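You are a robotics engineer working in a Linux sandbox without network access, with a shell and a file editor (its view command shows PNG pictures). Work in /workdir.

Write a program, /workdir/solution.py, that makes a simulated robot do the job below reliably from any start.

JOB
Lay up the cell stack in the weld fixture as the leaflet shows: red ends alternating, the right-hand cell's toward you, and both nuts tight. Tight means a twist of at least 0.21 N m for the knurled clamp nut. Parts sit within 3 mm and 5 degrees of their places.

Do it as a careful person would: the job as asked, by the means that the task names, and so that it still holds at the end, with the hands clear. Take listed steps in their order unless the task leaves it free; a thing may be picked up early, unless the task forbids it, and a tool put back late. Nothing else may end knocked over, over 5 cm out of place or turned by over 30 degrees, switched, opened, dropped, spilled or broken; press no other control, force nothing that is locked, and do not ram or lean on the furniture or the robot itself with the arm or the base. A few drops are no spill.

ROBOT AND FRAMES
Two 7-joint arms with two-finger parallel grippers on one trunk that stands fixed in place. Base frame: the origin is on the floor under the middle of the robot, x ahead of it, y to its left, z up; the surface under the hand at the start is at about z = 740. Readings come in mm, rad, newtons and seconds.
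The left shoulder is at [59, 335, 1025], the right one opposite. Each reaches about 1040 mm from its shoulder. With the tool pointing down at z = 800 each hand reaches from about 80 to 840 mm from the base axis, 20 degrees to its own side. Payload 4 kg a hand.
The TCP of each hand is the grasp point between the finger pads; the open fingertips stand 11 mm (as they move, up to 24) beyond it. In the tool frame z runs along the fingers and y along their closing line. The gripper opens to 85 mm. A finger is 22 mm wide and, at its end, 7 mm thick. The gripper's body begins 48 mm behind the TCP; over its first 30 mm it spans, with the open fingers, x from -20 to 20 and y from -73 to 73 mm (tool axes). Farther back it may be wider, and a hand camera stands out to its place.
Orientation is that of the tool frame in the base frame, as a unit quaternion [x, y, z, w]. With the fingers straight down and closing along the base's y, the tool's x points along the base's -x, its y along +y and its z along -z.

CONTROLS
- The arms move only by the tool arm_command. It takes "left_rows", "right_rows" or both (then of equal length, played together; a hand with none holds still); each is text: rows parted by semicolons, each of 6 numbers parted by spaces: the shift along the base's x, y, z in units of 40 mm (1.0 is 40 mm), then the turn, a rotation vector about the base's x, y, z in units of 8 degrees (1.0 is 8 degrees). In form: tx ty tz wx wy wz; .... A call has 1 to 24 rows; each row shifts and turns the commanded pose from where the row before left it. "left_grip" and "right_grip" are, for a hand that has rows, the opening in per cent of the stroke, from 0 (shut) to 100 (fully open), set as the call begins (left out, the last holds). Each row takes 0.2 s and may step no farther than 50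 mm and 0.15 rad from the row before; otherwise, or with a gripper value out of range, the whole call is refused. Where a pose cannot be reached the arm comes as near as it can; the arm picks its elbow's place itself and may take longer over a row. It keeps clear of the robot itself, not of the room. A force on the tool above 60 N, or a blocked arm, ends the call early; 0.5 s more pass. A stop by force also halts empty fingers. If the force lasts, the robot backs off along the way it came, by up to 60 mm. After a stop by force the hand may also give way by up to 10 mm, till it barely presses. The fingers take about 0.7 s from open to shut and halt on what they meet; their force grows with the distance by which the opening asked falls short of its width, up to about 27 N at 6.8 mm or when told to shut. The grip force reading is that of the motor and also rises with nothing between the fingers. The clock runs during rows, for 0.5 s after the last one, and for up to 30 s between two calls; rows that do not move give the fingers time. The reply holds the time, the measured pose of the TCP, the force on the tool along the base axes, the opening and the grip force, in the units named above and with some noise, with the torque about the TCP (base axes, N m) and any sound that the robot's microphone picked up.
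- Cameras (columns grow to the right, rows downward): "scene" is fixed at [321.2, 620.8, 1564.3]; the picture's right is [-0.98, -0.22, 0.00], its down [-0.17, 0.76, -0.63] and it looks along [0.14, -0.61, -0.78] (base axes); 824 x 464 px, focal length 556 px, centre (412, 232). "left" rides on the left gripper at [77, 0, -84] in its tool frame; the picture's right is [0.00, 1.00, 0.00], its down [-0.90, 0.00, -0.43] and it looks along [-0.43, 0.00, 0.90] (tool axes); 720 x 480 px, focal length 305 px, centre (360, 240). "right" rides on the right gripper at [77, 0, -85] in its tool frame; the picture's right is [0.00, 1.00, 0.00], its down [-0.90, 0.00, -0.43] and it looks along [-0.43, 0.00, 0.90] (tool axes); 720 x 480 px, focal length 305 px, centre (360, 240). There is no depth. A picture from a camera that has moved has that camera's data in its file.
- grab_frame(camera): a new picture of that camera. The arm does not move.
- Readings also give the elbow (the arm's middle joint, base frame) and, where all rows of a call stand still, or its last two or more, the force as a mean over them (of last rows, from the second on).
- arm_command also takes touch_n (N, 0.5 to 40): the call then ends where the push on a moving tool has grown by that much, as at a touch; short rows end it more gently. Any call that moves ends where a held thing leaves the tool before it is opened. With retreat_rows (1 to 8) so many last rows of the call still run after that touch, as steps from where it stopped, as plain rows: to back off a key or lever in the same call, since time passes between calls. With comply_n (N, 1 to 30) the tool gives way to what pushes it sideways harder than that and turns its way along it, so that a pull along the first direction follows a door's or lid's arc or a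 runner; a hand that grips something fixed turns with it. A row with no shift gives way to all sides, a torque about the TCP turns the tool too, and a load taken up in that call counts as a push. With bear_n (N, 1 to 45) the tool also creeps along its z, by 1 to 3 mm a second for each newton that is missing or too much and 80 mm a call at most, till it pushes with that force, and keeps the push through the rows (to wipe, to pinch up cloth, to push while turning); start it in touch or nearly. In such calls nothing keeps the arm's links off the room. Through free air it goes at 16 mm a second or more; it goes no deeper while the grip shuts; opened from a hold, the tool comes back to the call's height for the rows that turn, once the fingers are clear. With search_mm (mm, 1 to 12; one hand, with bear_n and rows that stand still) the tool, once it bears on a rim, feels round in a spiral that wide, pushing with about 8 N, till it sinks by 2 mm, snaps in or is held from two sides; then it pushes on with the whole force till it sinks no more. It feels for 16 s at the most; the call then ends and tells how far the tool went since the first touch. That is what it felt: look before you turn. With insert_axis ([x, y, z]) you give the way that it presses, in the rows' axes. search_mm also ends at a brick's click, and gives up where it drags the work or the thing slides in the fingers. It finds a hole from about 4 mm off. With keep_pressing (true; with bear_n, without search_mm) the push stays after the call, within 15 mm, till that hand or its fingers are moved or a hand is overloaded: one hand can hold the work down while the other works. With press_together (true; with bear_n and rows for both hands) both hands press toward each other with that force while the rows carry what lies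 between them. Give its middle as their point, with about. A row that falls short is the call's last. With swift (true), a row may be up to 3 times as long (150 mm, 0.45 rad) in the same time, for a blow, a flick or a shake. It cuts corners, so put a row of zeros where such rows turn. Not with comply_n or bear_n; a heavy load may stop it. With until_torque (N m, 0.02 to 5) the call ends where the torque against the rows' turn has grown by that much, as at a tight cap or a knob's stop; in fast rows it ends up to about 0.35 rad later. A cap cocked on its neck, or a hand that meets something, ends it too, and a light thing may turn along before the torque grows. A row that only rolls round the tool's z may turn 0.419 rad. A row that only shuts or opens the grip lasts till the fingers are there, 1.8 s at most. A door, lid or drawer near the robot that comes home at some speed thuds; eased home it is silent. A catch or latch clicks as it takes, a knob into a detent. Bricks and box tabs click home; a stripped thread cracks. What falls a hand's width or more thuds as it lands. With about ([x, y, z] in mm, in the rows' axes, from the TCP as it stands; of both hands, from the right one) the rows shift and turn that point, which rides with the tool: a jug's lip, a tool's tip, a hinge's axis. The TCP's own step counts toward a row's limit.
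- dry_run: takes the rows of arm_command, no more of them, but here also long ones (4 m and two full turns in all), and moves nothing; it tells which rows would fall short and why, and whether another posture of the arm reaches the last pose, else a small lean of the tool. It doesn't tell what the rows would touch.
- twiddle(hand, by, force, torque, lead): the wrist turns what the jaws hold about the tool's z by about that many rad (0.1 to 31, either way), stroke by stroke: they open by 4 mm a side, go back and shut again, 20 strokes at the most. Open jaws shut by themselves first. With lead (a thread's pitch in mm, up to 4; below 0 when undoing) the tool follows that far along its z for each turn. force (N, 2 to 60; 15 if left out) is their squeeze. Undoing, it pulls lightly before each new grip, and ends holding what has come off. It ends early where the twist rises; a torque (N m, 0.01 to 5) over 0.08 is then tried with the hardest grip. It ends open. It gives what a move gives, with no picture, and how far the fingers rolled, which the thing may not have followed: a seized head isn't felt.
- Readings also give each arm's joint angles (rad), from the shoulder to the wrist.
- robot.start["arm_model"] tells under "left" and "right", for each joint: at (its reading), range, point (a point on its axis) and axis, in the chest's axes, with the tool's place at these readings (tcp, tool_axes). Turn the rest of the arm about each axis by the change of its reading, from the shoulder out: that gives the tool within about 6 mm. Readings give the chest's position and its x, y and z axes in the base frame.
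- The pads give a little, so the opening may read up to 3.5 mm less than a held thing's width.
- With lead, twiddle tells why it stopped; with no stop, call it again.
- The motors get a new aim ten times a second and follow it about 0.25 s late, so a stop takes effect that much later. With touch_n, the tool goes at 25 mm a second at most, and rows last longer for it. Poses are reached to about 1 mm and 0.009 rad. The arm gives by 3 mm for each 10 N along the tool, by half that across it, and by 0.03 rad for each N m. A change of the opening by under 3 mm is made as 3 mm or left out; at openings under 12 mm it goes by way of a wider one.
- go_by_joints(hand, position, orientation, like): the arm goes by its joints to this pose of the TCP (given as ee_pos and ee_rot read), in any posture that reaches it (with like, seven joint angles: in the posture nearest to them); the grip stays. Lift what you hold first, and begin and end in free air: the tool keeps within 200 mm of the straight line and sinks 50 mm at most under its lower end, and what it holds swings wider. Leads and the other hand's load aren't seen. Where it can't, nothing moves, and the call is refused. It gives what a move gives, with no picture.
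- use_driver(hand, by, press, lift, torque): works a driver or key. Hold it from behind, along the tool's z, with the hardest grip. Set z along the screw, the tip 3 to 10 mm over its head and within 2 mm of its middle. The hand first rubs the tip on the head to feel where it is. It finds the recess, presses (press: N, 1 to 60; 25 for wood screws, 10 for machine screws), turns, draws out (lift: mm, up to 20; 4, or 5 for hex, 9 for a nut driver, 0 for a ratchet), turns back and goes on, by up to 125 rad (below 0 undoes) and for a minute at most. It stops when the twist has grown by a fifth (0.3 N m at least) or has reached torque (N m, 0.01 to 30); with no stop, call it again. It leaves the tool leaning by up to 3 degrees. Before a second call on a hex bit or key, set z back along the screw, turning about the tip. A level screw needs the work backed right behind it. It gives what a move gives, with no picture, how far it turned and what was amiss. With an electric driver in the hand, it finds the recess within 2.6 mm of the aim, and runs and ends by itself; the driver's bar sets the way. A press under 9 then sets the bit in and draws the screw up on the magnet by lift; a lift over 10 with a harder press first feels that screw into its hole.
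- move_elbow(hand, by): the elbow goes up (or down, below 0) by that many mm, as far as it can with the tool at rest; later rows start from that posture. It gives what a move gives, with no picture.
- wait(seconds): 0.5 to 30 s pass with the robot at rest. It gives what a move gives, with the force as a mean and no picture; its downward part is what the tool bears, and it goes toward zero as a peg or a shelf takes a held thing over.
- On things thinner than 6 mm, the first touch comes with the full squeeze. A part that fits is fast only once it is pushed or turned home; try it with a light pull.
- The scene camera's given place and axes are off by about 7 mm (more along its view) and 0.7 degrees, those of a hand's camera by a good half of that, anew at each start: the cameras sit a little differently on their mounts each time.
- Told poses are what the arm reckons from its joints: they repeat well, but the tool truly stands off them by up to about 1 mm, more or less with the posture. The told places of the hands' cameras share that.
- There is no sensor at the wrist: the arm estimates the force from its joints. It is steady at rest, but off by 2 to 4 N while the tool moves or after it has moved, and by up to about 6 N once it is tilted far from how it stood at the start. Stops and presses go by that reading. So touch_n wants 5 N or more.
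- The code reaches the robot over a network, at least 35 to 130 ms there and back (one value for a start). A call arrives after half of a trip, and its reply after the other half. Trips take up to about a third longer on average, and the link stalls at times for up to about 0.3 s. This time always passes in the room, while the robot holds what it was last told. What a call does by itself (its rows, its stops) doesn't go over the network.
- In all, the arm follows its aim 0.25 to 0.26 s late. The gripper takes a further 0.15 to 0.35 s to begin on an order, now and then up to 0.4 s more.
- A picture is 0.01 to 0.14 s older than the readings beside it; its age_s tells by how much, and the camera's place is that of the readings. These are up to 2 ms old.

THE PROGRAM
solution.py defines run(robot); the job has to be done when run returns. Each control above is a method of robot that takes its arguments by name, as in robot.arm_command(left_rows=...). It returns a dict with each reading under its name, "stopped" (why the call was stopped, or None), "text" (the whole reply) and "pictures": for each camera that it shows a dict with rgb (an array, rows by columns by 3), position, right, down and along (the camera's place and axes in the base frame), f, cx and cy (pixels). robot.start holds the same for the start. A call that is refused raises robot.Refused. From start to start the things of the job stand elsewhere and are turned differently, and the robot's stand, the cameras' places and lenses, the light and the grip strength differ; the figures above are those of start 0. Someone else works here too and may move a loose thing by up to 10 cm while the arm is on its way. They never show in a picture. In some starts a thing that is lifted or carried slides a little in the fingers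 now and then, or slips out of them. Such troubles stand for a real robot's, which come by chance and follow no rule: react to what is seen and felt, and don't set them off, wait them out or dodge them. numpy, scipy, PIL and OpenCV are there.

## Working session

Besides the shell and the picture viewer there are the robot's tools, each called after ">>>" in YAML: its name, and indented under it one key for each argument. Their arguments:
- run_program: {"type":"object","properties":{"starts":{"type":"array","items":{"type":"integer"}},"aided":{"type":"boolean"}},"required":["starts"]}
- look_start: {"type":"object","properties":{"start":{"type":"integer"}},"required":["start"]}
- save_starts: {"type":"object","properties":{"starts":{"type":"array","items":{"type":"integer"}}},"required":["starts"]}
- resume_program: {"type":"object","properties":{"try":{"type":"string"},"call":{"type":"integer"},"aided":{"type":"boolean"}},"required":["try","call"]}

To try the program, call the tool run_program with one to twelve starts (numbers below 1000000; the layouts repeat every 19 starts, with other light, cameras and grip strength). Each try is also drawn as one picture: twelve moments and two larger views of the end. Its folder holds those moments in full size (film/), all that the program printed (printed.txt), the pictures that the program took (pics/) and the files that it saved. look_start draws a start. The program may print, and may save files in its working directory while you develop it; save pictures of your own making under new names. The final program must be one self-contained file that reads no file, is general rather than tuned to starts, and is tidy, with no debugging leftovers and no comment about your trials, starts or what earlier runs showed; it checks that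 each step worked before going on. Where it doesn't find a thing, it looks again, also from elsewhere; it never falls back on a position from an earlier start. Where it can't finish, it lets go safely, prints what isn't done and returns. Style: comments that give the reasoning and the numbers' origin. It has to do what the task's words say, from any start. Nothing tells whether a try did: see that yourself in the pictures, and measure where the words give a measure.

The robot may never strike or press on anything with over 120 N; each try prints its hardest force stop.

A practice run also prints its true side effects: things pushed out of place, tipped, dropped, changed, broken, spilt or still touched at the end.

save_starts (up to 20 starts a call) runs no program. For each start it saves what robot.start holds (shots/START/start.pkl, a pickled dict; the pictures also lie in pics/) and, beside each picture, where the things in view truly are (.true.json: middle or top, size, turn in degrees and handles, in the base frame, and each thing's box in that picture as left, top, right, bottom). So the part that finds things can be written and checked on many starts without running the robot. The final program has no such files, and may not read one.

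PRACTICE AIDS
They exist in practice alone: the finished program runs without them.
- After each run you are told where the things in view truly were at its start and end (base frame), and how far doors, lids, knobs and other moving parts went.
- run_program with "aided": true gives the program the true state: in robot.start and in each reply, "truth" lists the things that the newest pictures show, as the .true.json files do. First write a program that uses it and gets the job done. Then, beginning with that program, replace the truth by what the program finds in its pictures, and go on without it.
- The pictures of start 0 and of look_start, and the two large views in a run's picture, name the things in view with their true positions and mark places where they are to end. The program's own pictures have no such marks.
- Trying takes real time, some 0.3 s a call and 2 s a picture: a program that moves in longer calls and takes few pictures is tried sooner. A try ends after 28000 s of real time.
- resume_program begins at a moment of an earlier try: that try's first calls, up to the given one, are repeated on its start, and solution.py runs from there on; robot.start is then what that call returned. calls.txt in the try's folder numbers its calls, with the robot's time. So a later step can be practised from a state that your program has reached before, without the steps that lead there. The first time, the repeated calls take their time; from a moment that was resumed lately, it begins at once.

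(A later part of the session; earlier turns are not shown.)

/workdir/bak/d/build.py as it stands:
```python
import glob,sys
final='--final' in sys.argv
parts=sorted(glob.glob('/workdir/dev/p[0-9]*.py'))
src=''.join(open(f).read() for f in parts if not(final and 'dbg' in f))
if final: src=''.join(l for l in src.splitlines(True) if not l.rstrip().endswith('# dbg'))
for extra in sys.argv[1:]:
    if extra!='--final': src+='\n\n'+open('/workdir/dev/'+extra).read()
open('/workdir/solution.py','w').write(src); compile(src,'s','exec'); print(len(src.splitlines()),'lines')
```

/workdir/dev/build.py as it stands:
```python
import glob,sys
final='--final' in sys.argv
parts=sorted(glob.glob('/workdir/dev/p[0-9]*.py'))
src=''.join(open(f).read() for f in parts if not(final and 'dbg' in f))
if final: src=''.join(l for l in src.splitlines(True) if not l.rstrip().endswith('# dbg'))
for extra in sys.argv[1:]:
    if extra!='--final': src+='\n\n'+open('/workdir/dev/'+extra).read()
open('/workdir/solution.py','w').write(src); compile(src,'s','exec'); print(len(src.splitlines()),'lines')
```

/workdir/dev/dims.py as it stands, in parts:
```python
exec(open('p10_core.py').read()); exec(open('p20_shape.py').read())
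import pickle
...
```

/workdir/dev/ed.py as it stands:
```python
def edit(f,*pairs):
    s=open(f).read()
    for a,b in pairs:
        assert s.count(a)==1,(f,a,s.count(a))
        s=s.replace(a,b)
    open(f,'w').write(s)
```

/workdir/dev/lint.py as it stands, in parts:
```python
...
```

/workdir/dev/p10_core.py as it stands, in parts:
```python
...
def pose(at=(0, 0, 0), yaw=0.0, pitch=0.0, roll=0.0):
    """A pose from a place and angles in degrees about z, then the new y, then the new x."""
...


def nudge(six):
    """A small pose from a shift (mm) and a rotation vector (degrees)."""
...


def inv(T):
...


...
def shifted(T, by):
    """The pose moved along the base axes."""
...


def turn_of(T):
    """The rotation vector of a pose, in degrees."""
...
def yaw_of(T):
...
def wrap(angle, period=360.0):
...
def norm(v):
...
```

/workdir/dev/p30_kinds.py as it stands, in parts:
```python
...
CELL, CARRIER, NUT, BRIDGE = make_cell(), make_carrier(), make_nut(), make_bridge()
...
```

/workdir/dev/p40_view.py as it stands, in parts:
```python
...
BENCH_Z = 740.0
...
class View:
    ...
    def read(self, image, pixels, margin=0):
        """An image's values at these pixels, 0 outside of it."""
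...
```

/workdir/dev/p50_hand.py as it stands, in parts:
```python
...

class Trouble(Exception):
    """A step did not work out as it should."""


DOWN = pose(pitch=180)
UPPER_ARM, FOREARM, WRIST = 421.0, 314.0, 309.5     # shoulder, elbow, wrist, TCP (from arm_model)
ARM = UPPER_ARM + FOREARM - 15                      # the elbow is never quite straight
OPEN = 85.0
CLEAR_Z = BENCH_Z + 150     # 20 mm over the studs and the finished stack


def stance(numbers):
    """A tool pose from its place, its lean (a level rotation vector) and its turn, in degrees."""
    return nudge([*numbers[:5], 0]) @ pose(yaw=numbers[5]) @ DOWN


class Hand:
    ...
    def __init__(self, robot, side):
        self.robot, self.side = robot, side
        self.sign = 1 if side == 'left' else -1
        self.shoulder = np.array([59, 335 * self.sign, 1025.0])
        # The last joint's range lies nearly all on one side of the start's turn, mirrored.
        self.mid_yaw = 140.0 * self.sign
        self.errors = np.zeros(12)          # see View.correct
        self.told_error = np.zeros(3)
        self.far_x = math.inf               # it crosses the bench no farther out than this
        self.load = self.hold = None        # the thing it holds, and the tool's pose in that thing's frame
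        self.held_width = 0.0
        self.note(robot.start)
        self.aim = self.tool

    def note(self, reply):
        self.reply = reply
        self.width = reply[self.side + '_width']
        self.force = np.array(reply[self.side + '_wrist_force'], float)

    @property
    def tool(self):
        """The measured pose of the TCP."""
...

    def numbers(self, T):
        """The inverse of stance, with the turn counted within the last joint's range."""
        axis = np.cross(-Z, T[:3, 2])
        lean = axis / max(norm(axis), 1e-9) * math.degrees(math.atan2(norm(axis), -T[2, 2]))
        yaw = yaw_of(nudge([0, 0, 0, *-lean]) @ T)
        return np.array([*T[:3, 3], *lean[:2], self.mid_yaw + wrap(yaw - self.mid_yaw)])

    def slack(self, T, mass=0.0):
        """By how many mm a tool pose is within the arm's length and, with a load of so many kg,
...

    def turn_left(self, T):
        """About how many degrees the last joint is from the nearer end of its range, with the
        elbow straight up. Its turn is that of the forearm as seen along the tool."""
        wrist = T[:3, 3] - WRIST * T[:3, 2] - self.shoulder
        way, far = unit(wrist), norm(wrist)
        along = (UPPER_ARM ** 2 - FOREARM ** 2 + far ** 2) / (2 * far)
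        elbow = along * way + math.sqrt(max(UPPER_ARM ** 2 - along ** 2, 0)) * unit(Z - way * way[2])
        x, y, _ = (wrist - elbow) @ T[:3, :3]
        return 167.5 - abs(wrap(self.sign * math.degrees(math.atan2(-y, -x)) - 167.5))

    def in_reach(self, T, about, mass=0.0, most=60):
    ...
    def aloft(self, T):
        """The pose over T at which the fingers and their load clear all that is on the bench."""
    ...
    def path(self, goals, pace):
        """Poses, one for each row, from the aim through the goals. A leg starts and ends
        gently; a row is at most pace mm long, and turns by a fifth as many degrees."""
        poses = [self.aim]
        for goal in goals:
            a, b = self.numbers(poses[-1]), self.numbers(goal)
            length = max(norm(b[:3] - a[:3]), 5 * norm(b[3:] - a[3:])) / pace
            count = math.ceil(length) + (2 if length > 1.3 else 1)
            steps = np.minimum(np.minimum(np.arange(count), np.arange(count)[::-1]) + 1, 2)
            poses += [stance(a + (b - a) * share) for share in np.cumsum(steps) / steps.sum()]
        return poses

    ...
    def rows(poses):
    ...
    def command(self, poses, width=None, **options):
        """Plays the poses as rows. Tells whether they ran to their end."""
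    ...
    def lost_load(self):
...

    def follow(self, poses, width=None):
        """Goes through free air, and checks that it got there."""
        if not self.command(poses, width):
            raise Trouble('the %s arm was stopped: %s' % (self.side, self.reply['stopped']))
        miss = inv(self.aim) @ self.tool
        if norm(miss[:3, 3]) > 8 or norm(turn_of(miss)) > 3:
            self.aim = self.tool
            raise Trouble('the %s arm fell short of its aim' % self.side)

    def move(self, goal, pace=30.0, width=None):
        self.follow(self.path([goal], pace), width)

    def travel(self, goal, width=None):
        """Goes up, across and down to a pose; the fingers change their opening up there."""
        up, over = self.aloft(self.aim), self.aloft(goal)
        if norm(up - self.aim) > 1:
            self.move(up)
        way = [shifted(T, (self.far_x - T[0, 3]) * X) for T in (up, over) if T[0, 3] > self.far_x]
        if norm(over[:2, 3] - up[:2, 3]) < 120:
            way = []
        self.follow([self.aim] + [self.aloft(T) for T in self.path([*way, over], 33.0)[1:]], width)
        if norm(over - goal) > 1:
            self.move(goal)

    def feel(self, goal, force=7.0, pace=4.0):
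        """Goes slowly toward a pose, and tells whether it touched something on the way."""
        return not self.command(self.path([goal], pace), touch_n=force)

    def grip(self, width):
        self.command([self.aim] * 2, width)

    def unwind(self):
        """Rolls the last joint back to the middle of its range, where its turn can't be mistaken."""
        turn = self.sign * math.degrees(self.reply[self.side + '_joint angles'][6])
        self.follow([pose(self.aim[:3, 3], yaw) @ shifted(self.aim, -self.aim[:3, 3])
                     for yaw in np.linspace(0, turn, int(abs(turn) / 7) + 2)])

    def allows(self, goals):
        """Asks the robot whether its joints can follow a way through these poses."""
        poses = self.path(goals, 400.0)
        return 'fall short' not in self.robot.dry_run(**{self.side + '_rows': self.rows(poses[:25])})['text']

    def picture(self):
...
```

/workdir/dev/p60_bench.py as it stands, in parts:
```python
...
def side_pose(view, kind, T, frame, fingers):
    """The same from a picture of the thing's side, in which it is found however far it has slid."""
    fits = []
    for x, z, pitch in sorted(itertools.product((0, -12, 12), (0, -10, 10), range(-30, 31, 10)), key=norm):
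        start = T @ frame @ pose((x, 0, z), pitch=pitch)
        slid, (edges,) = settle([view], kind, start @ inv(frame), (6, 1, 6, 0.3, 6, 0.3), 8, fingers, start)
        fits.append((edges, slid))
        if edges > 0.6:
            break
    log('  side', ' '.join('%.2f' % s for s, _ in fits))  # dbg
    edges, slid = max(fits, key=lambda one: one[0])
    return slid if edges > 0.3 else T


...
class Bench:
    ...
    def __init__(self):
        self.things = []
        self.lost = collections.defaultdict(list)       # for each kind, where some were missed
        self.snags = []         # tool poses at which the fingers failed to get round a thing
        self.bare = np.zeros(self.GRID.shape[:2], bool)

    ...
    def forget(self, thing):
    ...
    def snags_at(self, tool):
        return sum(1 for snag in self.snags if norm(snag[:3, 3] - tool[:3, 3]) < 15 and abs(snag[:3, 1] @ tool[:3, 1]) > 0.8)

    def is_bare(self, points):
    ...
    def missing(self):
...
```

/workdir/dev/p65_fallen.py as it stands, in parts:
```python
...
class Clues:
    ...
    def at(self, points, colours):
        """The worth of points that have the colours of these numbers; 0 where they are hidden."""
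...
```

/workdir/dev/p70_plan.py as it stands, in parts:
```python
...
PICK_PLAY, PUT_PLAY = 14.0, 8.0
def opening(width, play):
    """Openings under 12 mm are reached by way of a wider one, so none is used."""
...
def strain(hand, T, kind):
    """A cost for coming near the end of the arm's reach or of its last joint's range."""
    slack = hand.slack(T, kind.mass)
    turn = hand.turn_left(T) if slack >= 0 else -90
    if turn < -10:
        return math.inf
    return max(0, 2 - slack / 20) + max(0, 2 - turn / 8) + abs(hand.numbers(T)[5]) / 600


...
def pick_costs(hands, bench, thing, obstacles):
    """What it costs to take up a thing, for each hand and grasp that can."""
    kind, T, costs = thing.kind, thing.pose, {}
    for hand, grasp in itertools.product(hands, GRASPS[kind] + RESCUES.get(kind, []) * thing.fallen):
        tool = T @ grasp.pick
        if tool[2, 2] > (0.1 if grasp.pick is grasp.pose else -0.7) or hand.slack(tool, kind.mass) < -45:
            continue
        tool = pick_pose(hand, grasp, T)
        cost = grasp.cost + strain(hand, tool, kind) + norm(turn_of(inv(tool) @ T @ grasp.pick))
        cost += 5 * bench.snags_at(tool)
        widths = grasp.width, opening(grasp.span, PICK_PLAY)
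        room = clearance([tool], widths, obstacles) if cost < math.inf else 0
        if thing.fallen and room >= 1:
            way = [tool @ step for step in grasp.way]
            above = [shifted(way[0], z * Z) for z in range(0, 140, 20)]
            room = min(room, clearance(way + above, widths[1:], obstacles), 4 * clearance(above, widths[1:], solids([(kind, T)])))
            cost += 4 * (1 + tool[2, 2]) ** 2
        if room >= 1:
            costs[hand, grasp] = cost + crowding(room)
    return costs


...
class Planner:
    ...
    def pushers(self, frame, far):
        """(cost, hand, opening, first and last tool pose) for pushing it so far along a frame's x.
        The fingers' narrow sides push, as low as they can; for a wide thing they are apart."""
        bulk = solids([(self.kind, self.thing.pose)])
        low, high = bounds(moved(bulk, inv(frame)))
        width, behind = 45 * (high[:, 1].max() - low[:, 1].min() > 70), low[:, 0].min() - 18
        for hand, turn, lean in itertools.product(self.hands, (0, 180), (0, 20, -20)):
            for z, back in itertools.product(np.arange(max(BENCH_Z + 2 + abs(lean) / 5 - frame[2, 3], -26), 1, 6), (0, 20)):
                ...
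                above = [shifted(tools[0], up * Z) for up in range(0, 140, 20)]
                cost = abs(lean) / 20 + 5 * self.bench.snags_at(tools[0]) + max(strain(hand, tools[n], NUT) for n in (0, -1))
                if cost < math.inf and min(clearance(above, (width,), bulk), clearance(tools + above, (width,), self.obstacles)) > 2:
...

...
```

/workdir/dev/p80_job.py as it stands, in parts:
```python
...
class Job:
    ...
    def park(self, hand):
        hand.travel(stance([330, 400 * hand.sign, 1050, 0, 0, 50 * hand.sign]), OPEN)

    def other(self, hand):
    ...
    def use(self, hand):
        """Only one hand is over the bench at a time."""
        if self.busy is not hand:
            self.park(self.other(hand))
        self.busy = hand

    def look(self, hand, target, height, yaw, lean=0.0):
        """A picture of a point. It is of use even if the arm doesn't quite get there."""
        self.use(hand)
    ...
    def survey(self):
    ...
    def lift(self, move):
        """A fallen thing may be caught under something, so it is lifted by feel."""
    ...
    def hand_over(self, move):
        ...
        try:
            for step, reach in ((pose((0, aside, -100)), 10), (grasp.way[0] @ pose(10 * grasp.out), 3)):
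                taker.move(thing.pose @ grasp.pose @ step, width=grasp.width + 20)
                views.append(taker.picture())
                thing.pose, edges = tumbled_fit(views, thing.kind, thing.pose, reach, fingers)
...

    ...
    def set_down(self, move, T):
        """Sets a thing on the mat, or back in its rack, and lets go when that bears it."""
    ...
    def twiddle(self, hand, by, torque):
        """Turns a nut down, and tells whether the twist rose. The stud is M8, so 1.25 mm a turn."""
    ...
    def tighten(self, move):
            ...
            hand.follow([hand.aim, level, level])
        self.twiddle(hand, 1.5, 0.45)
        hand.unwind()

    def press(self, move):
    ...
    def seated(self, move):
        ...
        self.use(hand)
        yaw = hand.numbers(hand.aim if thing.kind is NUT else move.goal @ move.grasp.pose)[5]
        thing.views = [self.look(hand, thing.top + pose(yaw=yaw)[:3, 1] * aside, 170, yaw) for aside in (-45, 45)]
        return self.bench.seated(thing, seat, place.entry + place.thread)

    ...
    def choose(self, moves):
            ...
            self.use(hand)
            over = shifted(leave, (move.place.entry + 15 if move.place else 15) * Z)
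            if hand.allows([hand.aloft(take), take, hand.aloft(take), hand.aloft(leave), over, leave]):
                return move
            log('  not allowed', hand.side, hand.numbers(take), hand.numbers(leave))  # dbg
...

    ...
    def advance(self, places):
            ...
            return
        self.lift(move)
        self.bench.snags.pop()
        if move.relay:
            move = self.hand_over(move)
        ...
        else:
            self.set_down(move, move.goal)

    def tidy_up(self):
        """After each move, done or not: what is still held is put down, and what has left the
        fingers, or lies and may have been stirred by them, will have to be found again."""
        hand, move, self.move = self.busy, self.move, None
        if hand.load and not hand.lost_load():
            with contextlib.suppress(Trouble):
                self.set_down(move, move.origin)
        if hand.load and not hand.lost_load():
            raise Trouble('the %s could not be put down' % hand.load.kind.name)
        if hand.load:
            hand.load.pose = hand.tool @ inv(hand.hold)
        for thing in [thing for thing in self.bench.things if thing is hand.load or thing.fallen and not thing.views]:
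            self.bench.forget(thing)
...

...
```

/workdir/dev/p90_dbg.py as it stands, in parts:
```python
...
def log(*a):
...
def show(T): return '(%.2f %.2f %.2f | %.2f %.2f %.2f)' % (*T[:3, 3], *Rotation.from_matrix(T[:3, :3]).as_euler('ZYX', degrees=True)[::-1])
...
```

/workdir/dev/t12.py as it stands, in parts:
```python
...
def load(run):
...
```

View /workdir/v/m.png

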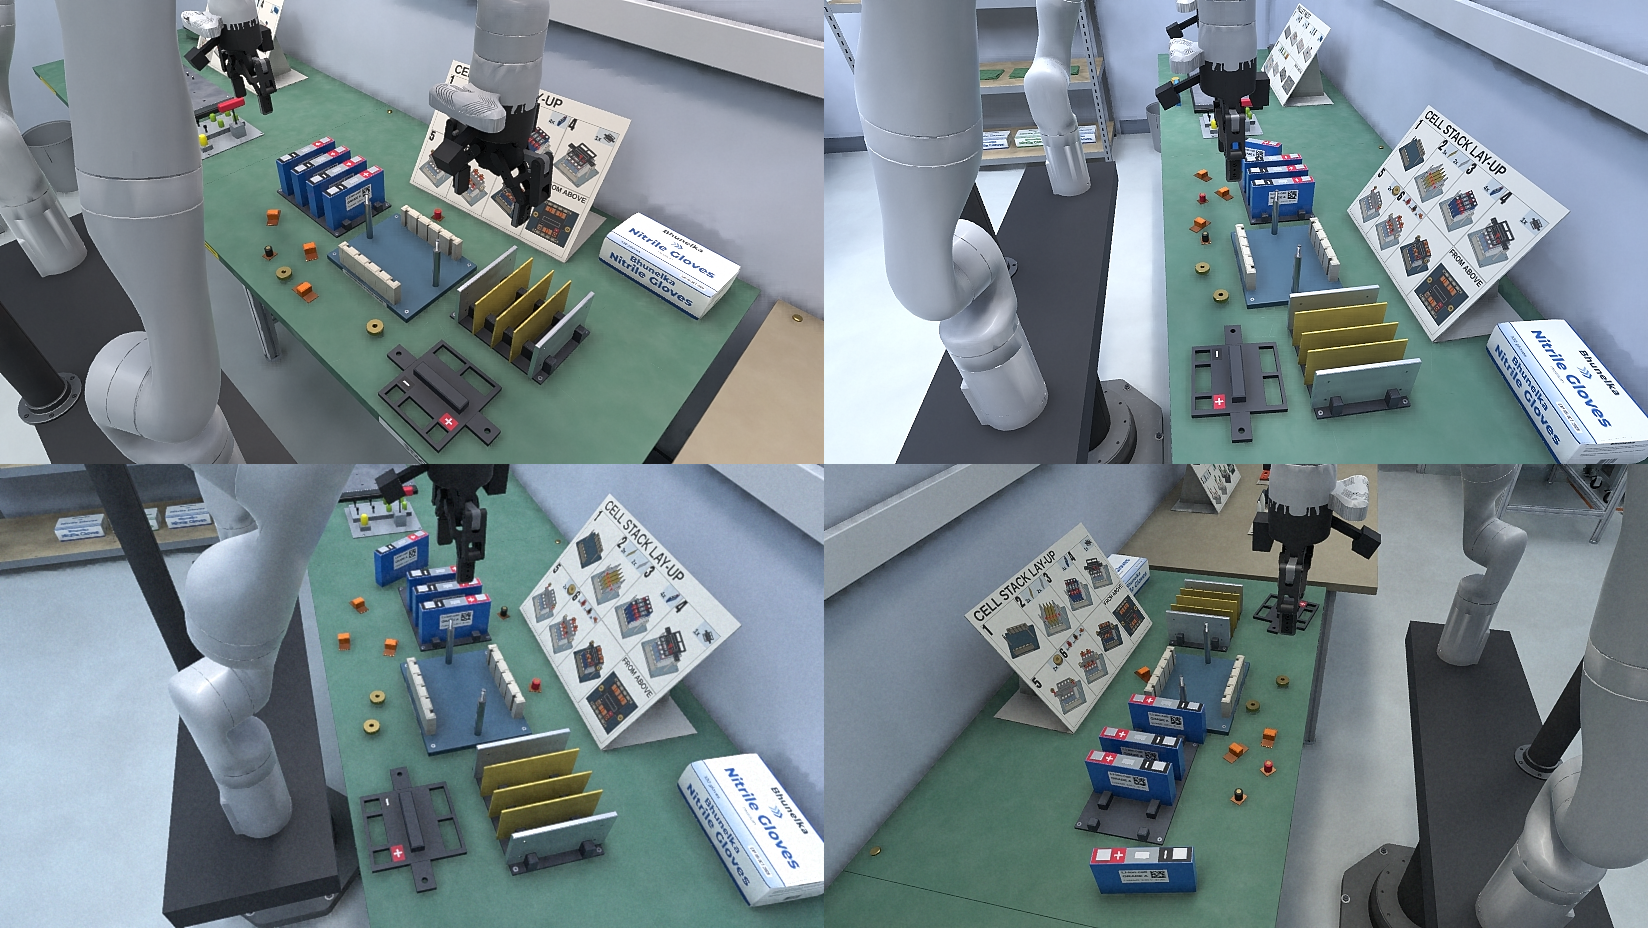

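```bash
cd /workdir/dev; mkdir -p ../bak/e; cp p*.py ../bak/e/; cat > /tmp/e.py <<'E'
from ed import edit
edit('p50_hand.py',
('''CLEAR_Z = BENCH_Z + 150     # 20 mm over the studs and the finished stack
''','''CLEAR_Z = BENCH_Z + 150     # 20 mm over the studs and the finished stack
# The last joint turns the tool through 350 degrees from the forearm's line. The elbow swings
# outward more readily than inward, which puts the middle of that a little under a half turn.
MID_TURN = 167.5
# A hand rests out of the other's way and higher than the leaflet, with its upper arm well off the
# vertical, where the shoulder could flip. The joint angles are those with the elbow straight up.
REST, REST_JOINTS = (450, 480, 1080, 0, 0, 90), [-0.35, 0.25, 0.0, 1.45, 0.0, 1.44, 1.92]
'''),
('''        # The last joint's range lies nearly all on one side of the start's turn, mirrored.
        self.mid_yaw = 140.0 * self.sign
''','''        self.rest = stance(np.multiply(REST, (1, self.sign) * 3))
'''),
('''        self.force = np.array(reply[self.side + '_wrist_force'], float)
''','''        self.joints = np.degrees(reply[self.side + '_joint angles'])
        self.force = np.array(reply[self.side + '_wrist_force'], float)  # dbg
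'''),
('''    def numbers(self, T):
        """The inverse of stance, with the turn counted within the last joint's range."""
        axis = np.cross(-Z, T[:3, 2])
        lean = axis / max(norm(axis), 1e-9) * math.degrees(math.atan2(norm(axis), -T[2, 2]))
        yaw = yaw_of(nudge([0, 0, 0, *-lean]) @ T)
        return np.array([*T[:3, 3], *lean[:2], self.mid_yaw + wrap(yaw - self.mid_yaw)])
''','''    def numbers(self, T, near=None):
        """The inverse of stance, with the turn counted near a given one, or else so that the last
        joint is within its range. The forearm points some 30 degrees inward as a rule."""
        axis = np.cross(-Z, T[:3, 2])
        lean = axis / max(norm(axis), 1e-9) * math.degrees(math.atan2(norm(axis), -T[2, 2]))
        near = self.sign * (self.turn(T) - 30) if near is None else near
        return np.array([*T[:3, 3], *lean[:2], near + wrap(yaw_of(nudge([0, 0, 0, *-lean]) @ T) - near)])

    @property
    def stand(self):
        """The numbers of the aim, with the turn counted as the last joint is wound now."""
        return self.numbers(self.aim, self.sign * (150 - self.joints[6]))
'''),
('''    def turn_left(self, T):
        """About how many degrees the last joint is from the nearer end of its range, with the
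        elbow straight up. Its turn is that of the forearm as seen along the tool."""
''','''    def turn(self, T):
        """The tool's turn from the forearm as seen along the tool, with the elbow straight up."""
'''),
('''        return 167.5 - abs(wrap(self.sign * math.degrees(math.atan2(-y, -x)) - 167.5))
''','''        return MID_TURN + wrap(self.sign * math.degrees(math.atan2(-y, -x)) - MID_TURN)

    def turn_left(self, T):
        """About how many degrees the last joint is from the nearer end of its range."""
        return MID_TURN - abs(self.turn(T) - MID_TURN)
'''),
('''        """Poses, one for each row, from the aim through the goals. A leg starts and ends
        gently; a row is at most pace mm long, and turns by a fifth as many degrees."""
        poses = [self.aim]
        for goal in goals:
            a, b = self.numbers(poses[-1]), self.numbers(goal)
''','''        """Poses, one for each row, from the aim through goals given as numbers. A leg starts and
        ends gently; a row is at most pace mm long, and turns by a fifth as many degrees."""
        poses = [self.aim]
        for a, b in zip([self.stand, *goals], goals):
'''),
('''    def follow(self, poses, width=None):
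        """Goes through free air, and checks that it got there."""
        if not self.command(poses, width):
            raise Trouble('the %s arm was stopped: %s' % (self.side, self.reply['stopped']))
        miss = inv(self.aim) @ self.tool
        if norm(miss[:3, 3]) > 8 or norm(turn_of(miss)) > 3:
            self.aim = self.tool
            raise Trouble('the %s arm fell short of its aim' % self.side)

    def move(self, goal, pace=30.0, width=None):
        self.follow(self.path([goal], pace), width)

    def travel(self, goal, width=None):
        """Goes up, across and down to a pose; the fingers change their opening up there."""
        up, over = self.aloft(self.aim), self.aloft(goal)
        if norm(up - self.aim) > 1:
            self.move(up)
        way = [shifted(T, (self.far_x - T[0, 3]) * X) for T in (up, over) if T[0, 3] > self.far_x]
        if norm(over[:2, 3] - up[:2, 3]) < 120:
            way = []
        self.follow([self.aim] + [self.aloft(T) for T in self.path([*way, over], 33.0)[1:]], width)
        if norm(over - goal) > 1:
            self.move(goal)

    def feel(self, goal, force=7.0, pace=4.0):
        """Goes slowly toward a pose, and tells whether it touched something on the way."""
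        return not self.command(self.path([goal], pace), touch_n=force)
''','''    def follow(self, poses, width=None):
        """Goes through free air, and checks that it got there."""
        if not self.command(poses, width):
            raise Trouble('the %s arm was stopped: %s' % (self.side, self.reply['stopped']))
        miss = inv(self.aim) @ self.tool
        if norm(miss[:3, 3]) > 8 or norm(turn_of(miss)) > 3:
            log('  SHORT', self.side, self.numbers(self.aim), show(miss), self.joints)  # dbg
            self.aim = self.tool
            raise FellShort('the %s arm fell short of its aim' % self.side)

    def line(self, goal, pace):
        """The path to a pose close by, turning the short way round."""
        return self.path([self.numbers(goal, self.stand[5])], pace)

    def move(self, goal, pace=30.0, width=None):
        self.follow(self.line(goal, pace), width)

    def feel(self, goal, force=7.0, pace=4.0):
        """Goes slowly toward a pose, and tells whether it touched something on the way."""
        return not self.command(self.line(goal, pace), touch_n=force)

    def cross(self, goal, width):
        """Goes to over a pose at a clear height. A long way or turn keeps off the leaflet."""
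        ends = self.stand, self.numbers(self.aloft(goal), self.numbers(goal)[5])
        long = norm((ends[1] - ends[0])[[0, 1, 5]] * (1, 1, 2)) > 120
        way = [np.r_[self.far_x, end[1:]] for end in ends if long and end[0] > self.far_x]
        self.follow([self.aim] + [self.aloft(T) for T in self.path([*way, ends[1]], 33.0)[1:]], width)

    def travel(self, goal, width=None):
        """Goes up, across and down to a pose; the fingers change their opening up there."""
        change = self.numbers(goal, self.stand[5]) - self.stand
        if width is None and norm(change[:2]) < 10 and norm(change[3:]) < 10:
            self.move(goal)
            return
        if norm(self.aloft(self.aim) - self.aim) > 1:
            self.move(self.aloft(self.aim))
        if self.twisted:
            self.untwist()
        try:
            self.cross(goal, width)
        except FellShort:
            if not self.twisted:
                raise
            self.untwist()
            self.cross(goal, width)
        if norm(self.aim - goal) > 1:
            self.move(goal)

    @property
    def twisted(self):
        """Whether the shoulder or the wrist has flipped over, which leaves it little range."""
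        return np.abs(self.joints[[0, 2, 4]]).max() > 100

    def untwist(self):
        """Goes to rest by the joints. That way may sag by 50 mm, so it starts from high up."""
        log('  UNTWIST', self.side, self.joints, self.stand, self.load.kind.name if self.load else '')  # dbg
        with contextlib.suppress(FellShort):
            self.move(self.aloft(shifted(self.aim, max(REST[2] - self.aim[2, 3], 0) * Z)))
        if self.aloft(shifted(self.aim, -50 * Z))[2, 3] > self.aim[2, 3] - 49:
            raise Trouble('the %s arm could not be raised' % self.side)
        self.note(self.robot.go_by_joints(hand=self.side, position=self.rest[:3, 3].tolist(), like=REST_JOINTS,
                                          orientation=Rotation.from_matrix(self.rest[:3, :3]).as_quat().tolist()))
        self.aim = self.tool
        log('  untwisted', self.joints, self.stand)  # dbg
'''),
('''    def unwind(self):
        """Rolls the last joint back to the middle of its range, where its turn can't be mistaken."""
        turn = self.sign * math.degrees(self.reply[self.side + '_joint angles'][6])
        self.follow([pose(self.aim[:3, 3], yaw) @ shifted(self.aim, -self.aim[:3, 3])
                     for yaw in np.linspace(0, turn, int(abs(turn) / 7) + 2)])

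''',''),
('''        poses = self.path(goals, 400.0)
        return 'fall short' not in self.robot.dry_run(**{self.side + '_rows': self.rows(poses[:25])})['text']
''','''        poses = self.path([self.numbers(goal) for goal in goals], 400.0)
        with contextlib.suppress(self.robot.Refused):       # a way that is too long to be asked about
            return 'fall short' not in self.robot.dry_run(**{self.side + '_rows': self.rows(poses[:25])})['text']
        return True
'''))
edit('p10_core.py',
('''    """A step did not work out as it should."""
''','''    """A step did not work out as it should."""


class FellShort(Trouble):
    """An arm's joints did not get it to its aim."""
''')) if 'class Trouble' in open('p10_core.py').read() else edit('p50_hand.py',
('''    """A step did not work out as it should."""
''','''    """A step did not work out as it should."""


class FellShort(Trouble):
    """An arm's joints did not get it to its aim."""
'''))
edit('p60_bench.py',
('''        return sum(1 for snag in self.snags if norm(snag[:3, 3] - tool[:3, 3]) < 15 and abs(snag[:3, 1] @ tool[:3, 1]) > 0.8)
''','''        """How often the fingers failed there along the same line; with the same turn and lean it counts double."""
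        return sum(1 + (norm(turn_of(inv(snag) @ tool)) < 15) for snag in self.snags
                   if norm(snag[:3, 3] - tool[:3, 3]) < 15 and abs(snag[:3, 1] @ tool[:3, 1]) > 0.8)
'''),
('tool poses at which the fingers failed to get round a thing','tool poses at which moves began that failed'))
edit('p70_plan.py',
('''    slack = hand.slack(T, kind.mass)
    turn = hand.turn_left(T) if slack >= 0 else -90
    if turn < -10:
        return math.inf
    return max(0, 2 - slack / 20) + max(0, 2 - turn / 8) + abs(hand.numbers(T)[5]) / 600
''','''    slack = hand.slack(T, kind.mass)
    left = hand.turn_left(T) if slack >= 0 else -90
    if left < -10:
        return math.inf
    return max(0, 2 - slack / 20) + max(0, 2 - left / 8) + hand.turn(T) / 600
'''),
('cost += 5 * bench.snags_at(tool)','cost += 3 * bench.snags_at(tool)'),
('abs(lean) / 20 + 5 * self.bench.snags_at','abs(lean) / 20 + 3 * self.bench.snags_at'))
edit('p80_job.py',
('''        hand.travel(stance([330, 400 * hand.sign, 1050, 0, 0, 50 * hand.sign]), OPEN)
''','''        hand.travel(hand.rest, OPEN)
'''),
('''            self.park(self.other(hand))
        self.busy = hand
''','''            self.park(self.other(hand))
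        self.busy = hand
        if hand.twisted:
            self.park(hand)
'''),
('''            for step, reach in ((pose((0, aside, -100)), 10), (grasp.way[0] @ pose(10 * grasp.out), 3)):
                taker.move(thing.pose @ grasp.pose @ step, width=grasp.width + 20)
''','''            for go, step, reach in ((taker.travel, pose((0, aside, -100)), 10), (taker.move, grasp.way[0] @ pose(10 * grasp.out), 3)):
                go(thing.pose @ grasp.pose @ step, width=grasp.width + 20)
'''),
('''        self.twiddle(hand, 1.5, 0.45)
        hand.unwind()
''','''        self.twiddle(hand, 1.5, 0.45)
'''),
('''        yaw = hand.numbers(hand.aim if thing.kind is NUT else move.goal @ move.grasp.pose)[5]
''','''        yaw = hand.numbers(move.goal @ move.grasp.pose)[5]
'''),
('''            over = shifted(leave, (move.place.entry + 15 if move.place else 15) * Z)
            if hand.allows([hand.aloft(take), take, hand.aloft(take), hand.aloft(leave), over, leave]):
''','''            up, over = (hand.aloft(shifted(T, (CLEAR_Z - at[2, 3]) * Z)) for T, at in ((take, move.thing.pose), (leave, move.goal)))
            onward = [over, shifted(leave, (move.place.entry + 15 if move.place else 15) * Z), leave]
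            if hand.allows([hand.aloft(take), take, up] + onward * (not move.relay)):
'''),
('''        self.lift(move)
        self.bench.snags.pop()
''','''        self.lift(move)
'''),
('''            self.set_down(move, move.goal)

''','''            self.set_down(move, move.goal)
        self.bench.snags.pop()

'''),
('''        if hand.load and not hand.lost_load():
            raise Trouble('the %s could not be put down' % hand.load.kind.name)
        if hand.load:
            hand.load.pose = hand.tool @ inv(hand.hold)
        for thing in [thing for thing in self.bench.things if thing is hand.load or thing.fallen and not thing.views]:
            self.bench.forget(thing)
        hand.load = None
''','''        held, hand.load = hand.load, None
        if held and not hand.lost_load():
            # The arm can't get there, so the thing is lowered onto whatever is under it.
            hand.feel(shifted(hand.aim, (BENCH_Z - hand.aim[2, 3]) * Z))
            hand.grip(opening(hand.width, PICK_PLAY))
        if held:
            held.pose = hand.tool @ inv(hand.hold)
        for thing in [thing for thing in self.bench.things if thing is held or thing.fallen and not thing.views]:
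            self.bench.forget(thing)
'''))
edit('p60_bench.py') if 0 else None
E
python3 /tmp/e.py 2>&1 || PYTHONPATH=. python3 /tmp/e.py; sed -i 's/if edges > 0.6:/if edges > 0.5:/' p60_bench.py; grep -n "mid_yaw\|unwind\|\.path(" p*.py x_drop.py replay.py t42.py; python3 build.py; python3 lint.py; cat replay.py | head -70; cat t42.py
```

```text
Traceback (most recent call last):
  File "/tmp/e.py", line 1, in <module>
    from ed import edit
ModuleNotFoundError: No module named 'ed'
p50_hand.py:160:        return self.path([self.numbers(goal, self.stand[5])], pace)
p50_hand.py:174:        self.follow([self.aim] + [self.aloft(T) for T in self.path([*way, ends[1]], 33.0)[1:]], width)
p50_hand.py:218:        poses = self.path([self.numbers(goal) for goal in goals], 400.0)
2431 lines
unused run
unused restore
unused __getattr__
# replays a recorded try offline with the program that ran it, and keeps the inputs of every fit
from lib import *
import lib,sys,io,contextlib
from PIL import Image
class End(BaseException): pass
class Replay:
    class Refused(Exception): pass
    def __init__(s,run,stop=None):
        s.dir=f'{HERE}/../runs/{run}'; s.tape=pickle.load(open(s.dir+'/tape.pkl','rb')); s.i=0; s.stop=stop
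        s.files=sorted((f for f in glob.glob(s.dir+'/pics/*.png') if not os.path.basename(f).startswith('000')),key=lambda f:int(os.path.basename(f).split('_')[0])); s.k=0
        s.start=s.tape[0][2]
        for c,p in s.start['pictures'].items(): p['file']=f'{s.dir}/pics/000_{c}.png'; p['rgb']=rgb(p['file'])
    def __getattr__(s,name):
        def call(**kw):
            s.i+=1
            if s.i>=len(s.tape) or (s.stop and s.i>s.stop): raise End()
            n,k,r=s.tape[s.i]
            if n!=name: print('DIVERGED at',s.i,n,name,file=sys.stderr); raise End()
            if isinstance(r,str): raise s.Refused(r)
            r=dict(r)
            if r.get('pictures'):
                r['pictures']={c:dict(p,rgb=rgb(s.files[s.k]),file=s.files[s.k]) for c,p in r['pictures'].items()}; s.k+=1
            return r
        return call
def rgb(f): return np.array(Image.open(f).convert('RGB'))
KINDS={k.name:k for k in (*PARTS,*RACKS,FIXTURE,LEAFLET)}
def replay(run,stop=None,current=False,quiet=True):
    ns={}; exec(compile(open(f'{HERE}/../solution.py' if current else f'{HERE}/../runs/{run}/solution.py').read(),'sol','exec'),ns); fits=[]
    V=ns['View']; i0,c0,s0=V.__init__,V.correct,ns['settle']
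    def init(s,p,w,e): s.raw=({k:v for k,v in p.items() if k!='rgb'},w); i0(s,p,w,e)
    def corr(s,e): s.err=np.array(e); c0(s,e)
    def settle(views,kind,T,spread,reach,others=(),about=None,**kw):
        out=s0(views,kind,T,spread,reach,others,about,**kw); by=sys._getframe(1).f_code.co_name
        if by=='best_fit': by=sys._getframe(2).f_code.co_name; by=sys._getframe(3).f_code.co_name if by=='refit' else by
        if by not in('<genexpr>','sightings'): fits.append(dict(call=ns['CALLS'][0],by=by,views=[(*v.raw,v.err) for v in views],kind=kind.name,T=T,out=out[0],score=out[1],others=[(k.name,P) for k,P in others],about=about,spread=spread,reach=reach))
        return out
    V.__init__,V.correct,ns['settle']=init,corr,settle
    job=ns['Job'](ns['Recorder'](Replay(run,stop)))
    with contextlib.redirect_stdout(io.StringIO() if quiet else sys.stdout):
        try: job.do()
        except End: pass
        except ns['Trouble'] as t: print('Trouble',t)
    return job,fits,ns
def fits(run):
    f=f'{HERE}/../runs/{run}/fits.pkl'
    if not os.path.exists(f): pickle.dump(replay(run)[1],open(f,'wb'))
    F=pickle.load(open(f,'rb'))
    for f in F: f['run']=run; f['kind']=KINDS.get(f['kind']); f['others']=[(KINDS[k],P) for k,P in f['others'] if k in KINDS]
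    return F
def files(run): return sorted((f for f in glob.glob(f'{HERE}/../runs/{run}/pics/*.png') if not os.path.basename(f).startswith('000')),key=lambda f:int(os.path.basename(f).split('_')[0]))
def view_of(run,p,w,e): return View(dict(p,rgb=rgb(p['file'] if 'n' not in p else files(run)[p['n']-1])),w,e)
def views(f): return [view_of(f['run'],*v) for v in f['views']]
def notes(run):
    N=pickle.load(open(f'{HERE}/../runs/{run}/notes.pkl','rb'))
    for n in N: n['run']=run; n['kind']=KINDS[n['kind']]
    return N
def grid(ims,cols,scale=1):
    im=vs(*[hs(*ims[i:i+cols]) for i in range(0,len(ims),cols)])
    return cv2.resize(im,None,fx=scale,fy=scale,interpolation=cv2.INTER_AREA) if scale!=1 else im
def all_views(run):
    """lazy: {file number: (side, meta, width, errors, my call number)}"""
    tape=pickle.load(open(f'{HERE}/../runs/{run}/tape.pkl','rb')); S=pickle.load(open(f'{HERE}/../runs/{run}/snaps.pkl','rb'))
    s=S[max(S)]; err=dict(zip(('right','left'),[h[0] for h in s['hands']])); fs=files(run); out={}; k=0; w={'left':85,'right':85}
    n=sum(1 for t in tape[1:] if isinstance(t[2],dict) and t[2].get('pictures')); k=len(fs)-n
    for i,(name,kw,r) in enumerate(tape):
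        if not isinstance(r,dict): continue
        for c in w: w[c]=r.get(c+'_width',w[c])
        if i and r.get('pictures'):
            for c,p in r['pictures'].items():
                if c!='scene': out[int(os.path.basename(fs[k]).split('_')[0])]=(c,dict(p,file=fs[k]),w[c],err[c],i,r.get('truth'))
from replay import *
import sys
for run in sys.argv[2:]:
    job,f,ns=replay(run,int(sys.argv[1]),True,False)
```

```bash
cd /workdir/dev; cat > /tmp/e.py <<'E'
from ed import edit
edit('p50_hand.py',
('''            if not self.twisted:
                raise
''',''))
E
PYTHONPATH=. python3 /tmp/e.py
cat > x_post.py <<'E'
# dev only: survey, then posture trials
def _do(job):
    job.survey()
    log('surveyed', len(job.bench.things), [k.name for k in job.bench.missing()])
    for hand in job.hands:
        job.use(hand)
        for n in ((300, 330, 900, 0, 0, 20), (250, 380, 1000, 0, 0, 170), (300, 200, 950, 0, 0, 0), (520, -100, 900, 0, 0, 0), (700, 330, 900, 0, 0, -20), (560, 0, 900, 0, 0, 180)):
            try: hand.travel(stance(np.multiply(n, (1, hand.sign) * 3)), OPEN)
            except Trouble as t: log('TROUBLE', t)
            log('at', hand.side, n, hand.stand, hand.joints, 'turn', round(hand.turn(hand.aim)))
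        hand.untwist(); log(hand.reply['text'])
    # what the aim is after falling short
    hand.travel(stance((600, 335, 950, 0, 0, 90)), OPEN)
    hand.command(hand.line(stance((900, 335, 950, 0, 0, 90)), 30)); log('far', hand.numbers(hand.tool), hand.reply['text'][-300:])
    hand.command([hand.aim] * 2); log('still', hand.numbers(hand.tool))
    hand.command([hand.aim, shifted(hand.aim, -30 * X)]); log('back 30', hand.numbers(hand.tool))
    hand.command([hand.aim, shifted(hand.aim, -30 * X)]); log('back 30', hand.numbers(hand.tool))
Job.do = _do
E
python3 build.py x_post.py; python3 lint.py
```

```text
2449 lines
unused run
unused restore
unused __getattr__
```

>>> run_program:
  starts: [30,5,29]
  aided: true

```text
start 30: the program ran to its end; ended at 218 s after 71 calls; force stops 0; side effects: none; picture: runs/026_start30/film.png
truly, at the start (base frame, mm): prismatic cell middle [682.0, 342.0, 793.0], turned -90.0 degrees; prismatic cell middle [682.0, 284.0, 793.0], turned -90.0 degrees; prismatic cell middle [682.0, 226.0, 793.0], turned -90.0 degrees; prismatic cell middle [682.0, 168.0, 793.0], turned -90.0 degrees; pressure plate middle [692.0, -195.0, 788.0], turned -90.0 degrees; pressure plate middle [692.0, -355.0, 788.0], turned -90.0 degrees; insulating separator middle [692.0, -233.0, 786.0], turned -90.0 degrees; insulating separator middle [692.0, -276.0, 786.0], turned -90.0 degrees; insulating separator middle [692.0, -313.0, 786.0], turned -90.0 degrees; busbar carrier middle [513.0, -312.0, 753.0], turned 91.0 degrees; bridge busbar middle [455.0, 409.0, 750.0], turned 163.0 degrees; bridge busbar middle [488.0, 111.0, 750.0], turned 165.0 degrees; bridge busbar middle [519.0, 459.0, 750.0], turned 75.0 degrees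; black pole lug middle [567.0, 158.0, 751.0], turned 94.0 degrees; red pole lug middle [478.0, 199.0, 751.0], turned -55.0 degrees; knurled clamp nut middle [477.0, -32.0, 748.0], turned 78.0 degrees
truly, at the end (base frame, mm): prismatic cell middle [682.0, 342.0, 793.0], turned -90.0 degrees; prismatic cell middle [682.0, 284.0, 793.0], turned -90.0 degrees; prismatic cell middle [682.0, 226.0, 793.0], turned -90.0 degrees; prismatic cell middle [682.0, 168.0, 793.0], turned -90.0 degrees; pressure plate middle [692.0, -195.0, 788.0], turned -90.0 degrees; pressure plate middle [692.0, -355.0, 788.0], turned -90.0 degrees; insulating separator middle [692.0, -233.0, 786.0], turned -90.0 degrees; insulating separator middle [692.0, -313.0, 786.0], turned -90.0 degrees; busbar carrier middle [513.0, -312.0, 753.0], turned 91.0 degrees; bridge busbar middle [455.0, 409.0, 750.0], turned 163.0 degrees; bridge busbar middle [488.0, 111.0, 750.0], turned 165.0 degrees; bridge busbar middle [519.0, 459.0, 750.0], turned 75.0 degrees; black pole lug middle [567.0, 158.0, 751.0], turned 94.0 degrees; red pole lug middle [478.0, 199.0, 751.0], turned -55.0 degrees; knurled clamp nut middle [477.0, -32.0, 748.0], turned 78.0 degrees; knurled clamp nut middle [438.0, -140.0, 748.0], turned -61.0 degrees

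start 5: the program ran to its end; ended at 221 s after 72 calls; force stops 0; side effects: none; picture: runs/026_start5/film.png
truly, at the start (base frame, mm): prismatic cell middle [582.0, 192.0, 793.0], turned -90.0 degrees; prismatic cell middle [582.0, 134.0, 793.0], turned -90.0 degrees; prismatic cell middle [582.0, 76.0, 793.0], turned -90.0 degrees; prismatic cell middle [582.0, 18.0, 793.0], turned -90.0 degrees; pressure plate middle [592.0, -345.0, 788.0], turned -90.0 degrees; pressure plate middle [592.0, -505.0, 788.0], turned -90.0 degrees; insulating separator middle [592.0, -384.0, 786.0], turned -90.0 degrees; insulating separator middle [592.0, -426.0, 786.0], turned -90.0 degrees; insulating separator middle [592.0, -464.0, 786.0], turned -90.0 degrees; busbar carrier middle [392.0, -420.0, 753.0], turned -90.0 degrees; bridge busbar middle [443.0, 142.0, 750.0], turned -132.0 degrees; bridge busbar middle [362.0, -94.0, 750.0], turned -87.0 degrees; bridge busbar middle [437.0, -6.0, 750.0], turned -115.0 degrees; black pole lug middle [371.0, 43.0, 751.0], turned 101.0 degrees; red pole lug middle [708.0, -113.0, 751.0], turned -172.0 degrees; knurled clamp nut middle [358.0, -31.0, 748.0], turned -91.0 degrees
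truly, at the end (base frame, mm): prismatic cell middle [582.0, 192.0, 793.0], turned -90.0 degrees; prismatic cell middle [582.0, 134.0, 793.0], turned -90.0 degrees; prismatic cell middle [582.0, 76.0, 793.0], turned -90.0 degrees; prismatic cell middle [582.0, 18.0, 793.0], turned -90.0 degrees; pressure plate middle [592.0, -345.0, 788.0], turned -90.0 degrees; pressure plate middle [592.0, -505.0, 788.0], turned -90.0 degrees; insulating separator middle [592.0, -384.0, 786.0], turned -90.0 degrees; insulating separator middle [592.0, -426.0, 786.0], turned -90.0 degrees; insulating separator middle [592.0, -464.0, 786.0], turned -90.0 degrees; busbar carrier middle [392.0, -420.0, 753.0], turned -90.0 degrees; bridge busbar middle [443.0, 142.0, 750.0], turned -132.0 degrees; bridge busbar middle [362.0, -94.0, 750.0], turned -87.0 degrees; bridge busbar middle [437.0, -6.0, 750.0], turned -115.0 degrees; black pole lug middle [371.0, 43.0, 751.0], turned 101.0 degrees; red pole lug middle [708.0, -113.0, 751.0], turned -172.0 degrees; knurled clamp nut middle [358.0, -31.0, 748.0], turned -91.0 degrees

start 29: the program ran to its end; ended at 213 s after 70 calls; force stops 0; side effects: none; picture: runs/026_start29/film.png
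truly, at the start (base frame, mm): prismatic cell middle [556.0, 338.0, 792.0], turned -127.0 degrees; prismatic cell middle [582.0, 234.0, 793.0], turned -90.0 degrees; prismatic cell middle [582.0, 176.0, 793.0], turned -90.0 degrees; prismatic cell middle [582.0, 118.0, 793.0], turned -90.0 degrees; pressure plate middle [592.0, -245.0, 788.0], turned -90.0 degrees; pressure plate middle [592.0, -405.0, 788.0], turned -90.0 degrees; insulating separator middle [592.0, -284.0, 786.0], turned -90.0 degrees; insulating separator middle [592.0, -326.0, 786.0], turned -90.0 degrees; insulating separator middle [592.0, -364.0, 786.0], turned -90.0 degrees; busbar carrier middle [407.0, -334.0, 753.0], turned -94.0 degrees; bridge busbar middle [409.0, 332.0, 750.0], turned 128.0 degrees; bridge busbar middle [456.0, 231.0, 750.0], turned -58.0 degrees; bridge busbar middle [383.0, 102.0, 750.0], turned 43.0 degrees; black pole lug middle [390.0, 43.0, 751.0], turned -178.0 degrees; red pole lug middle [398.0, 210.0, 751.0], turned -64.0 degrees; knurled clamp nut middle [374.0, -63.0, 748.0], turned 156.0 degrees
truly, at the end (base frame, mm): prismatic cell middle [556.0, 338.0, 792.0], turned -127.0 degrees; prismatic cell middle [582.0, 234.0, 793.0], turned -90.0 degrees; prismatic cell middle [582.0, 176.0, 793.0], turned -90.0 degrees; prismatic cell middle [582.0, 118.0, 793.0], turned -90.0 degrees; pressure plate middle [592.0, -245.0, 788.0], turned -90.0 degrees; pressure plate middle [592.0, -405.0, 788.0], turned -90.0 degrees; insulating separator middle [592.0, -284.0, 786.0], turned -90.0 degrees; insulating separator middle [592.0, -326.0, 786.0], turned -90.0 degrees; insulating separator middle [592.0, -364.0, 786.0], turned -90.0 degrees; busbar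 carrier middle [407.0, -334.0, 753.0], turned -94.0 degrees; bridge busbar middle [409.0, 332.0, 750.0], turned 128.0 degrees; bridge busbar middle [456.0, 231.0, 750.0], turned -58.0 degrees; bridge busbar middle [383.0, 102.0, 750.0], turned 43.0 degrees; black pole lug middle [390.0, 43.0, 751.0], turned -178.0 degrees; red pole lug middle [398.0, 210.0, 751.0], turned -64.0 degrees; knurled clamp nut middle [374.0, -63.0, 748.0], turned 156.0 degrees
```

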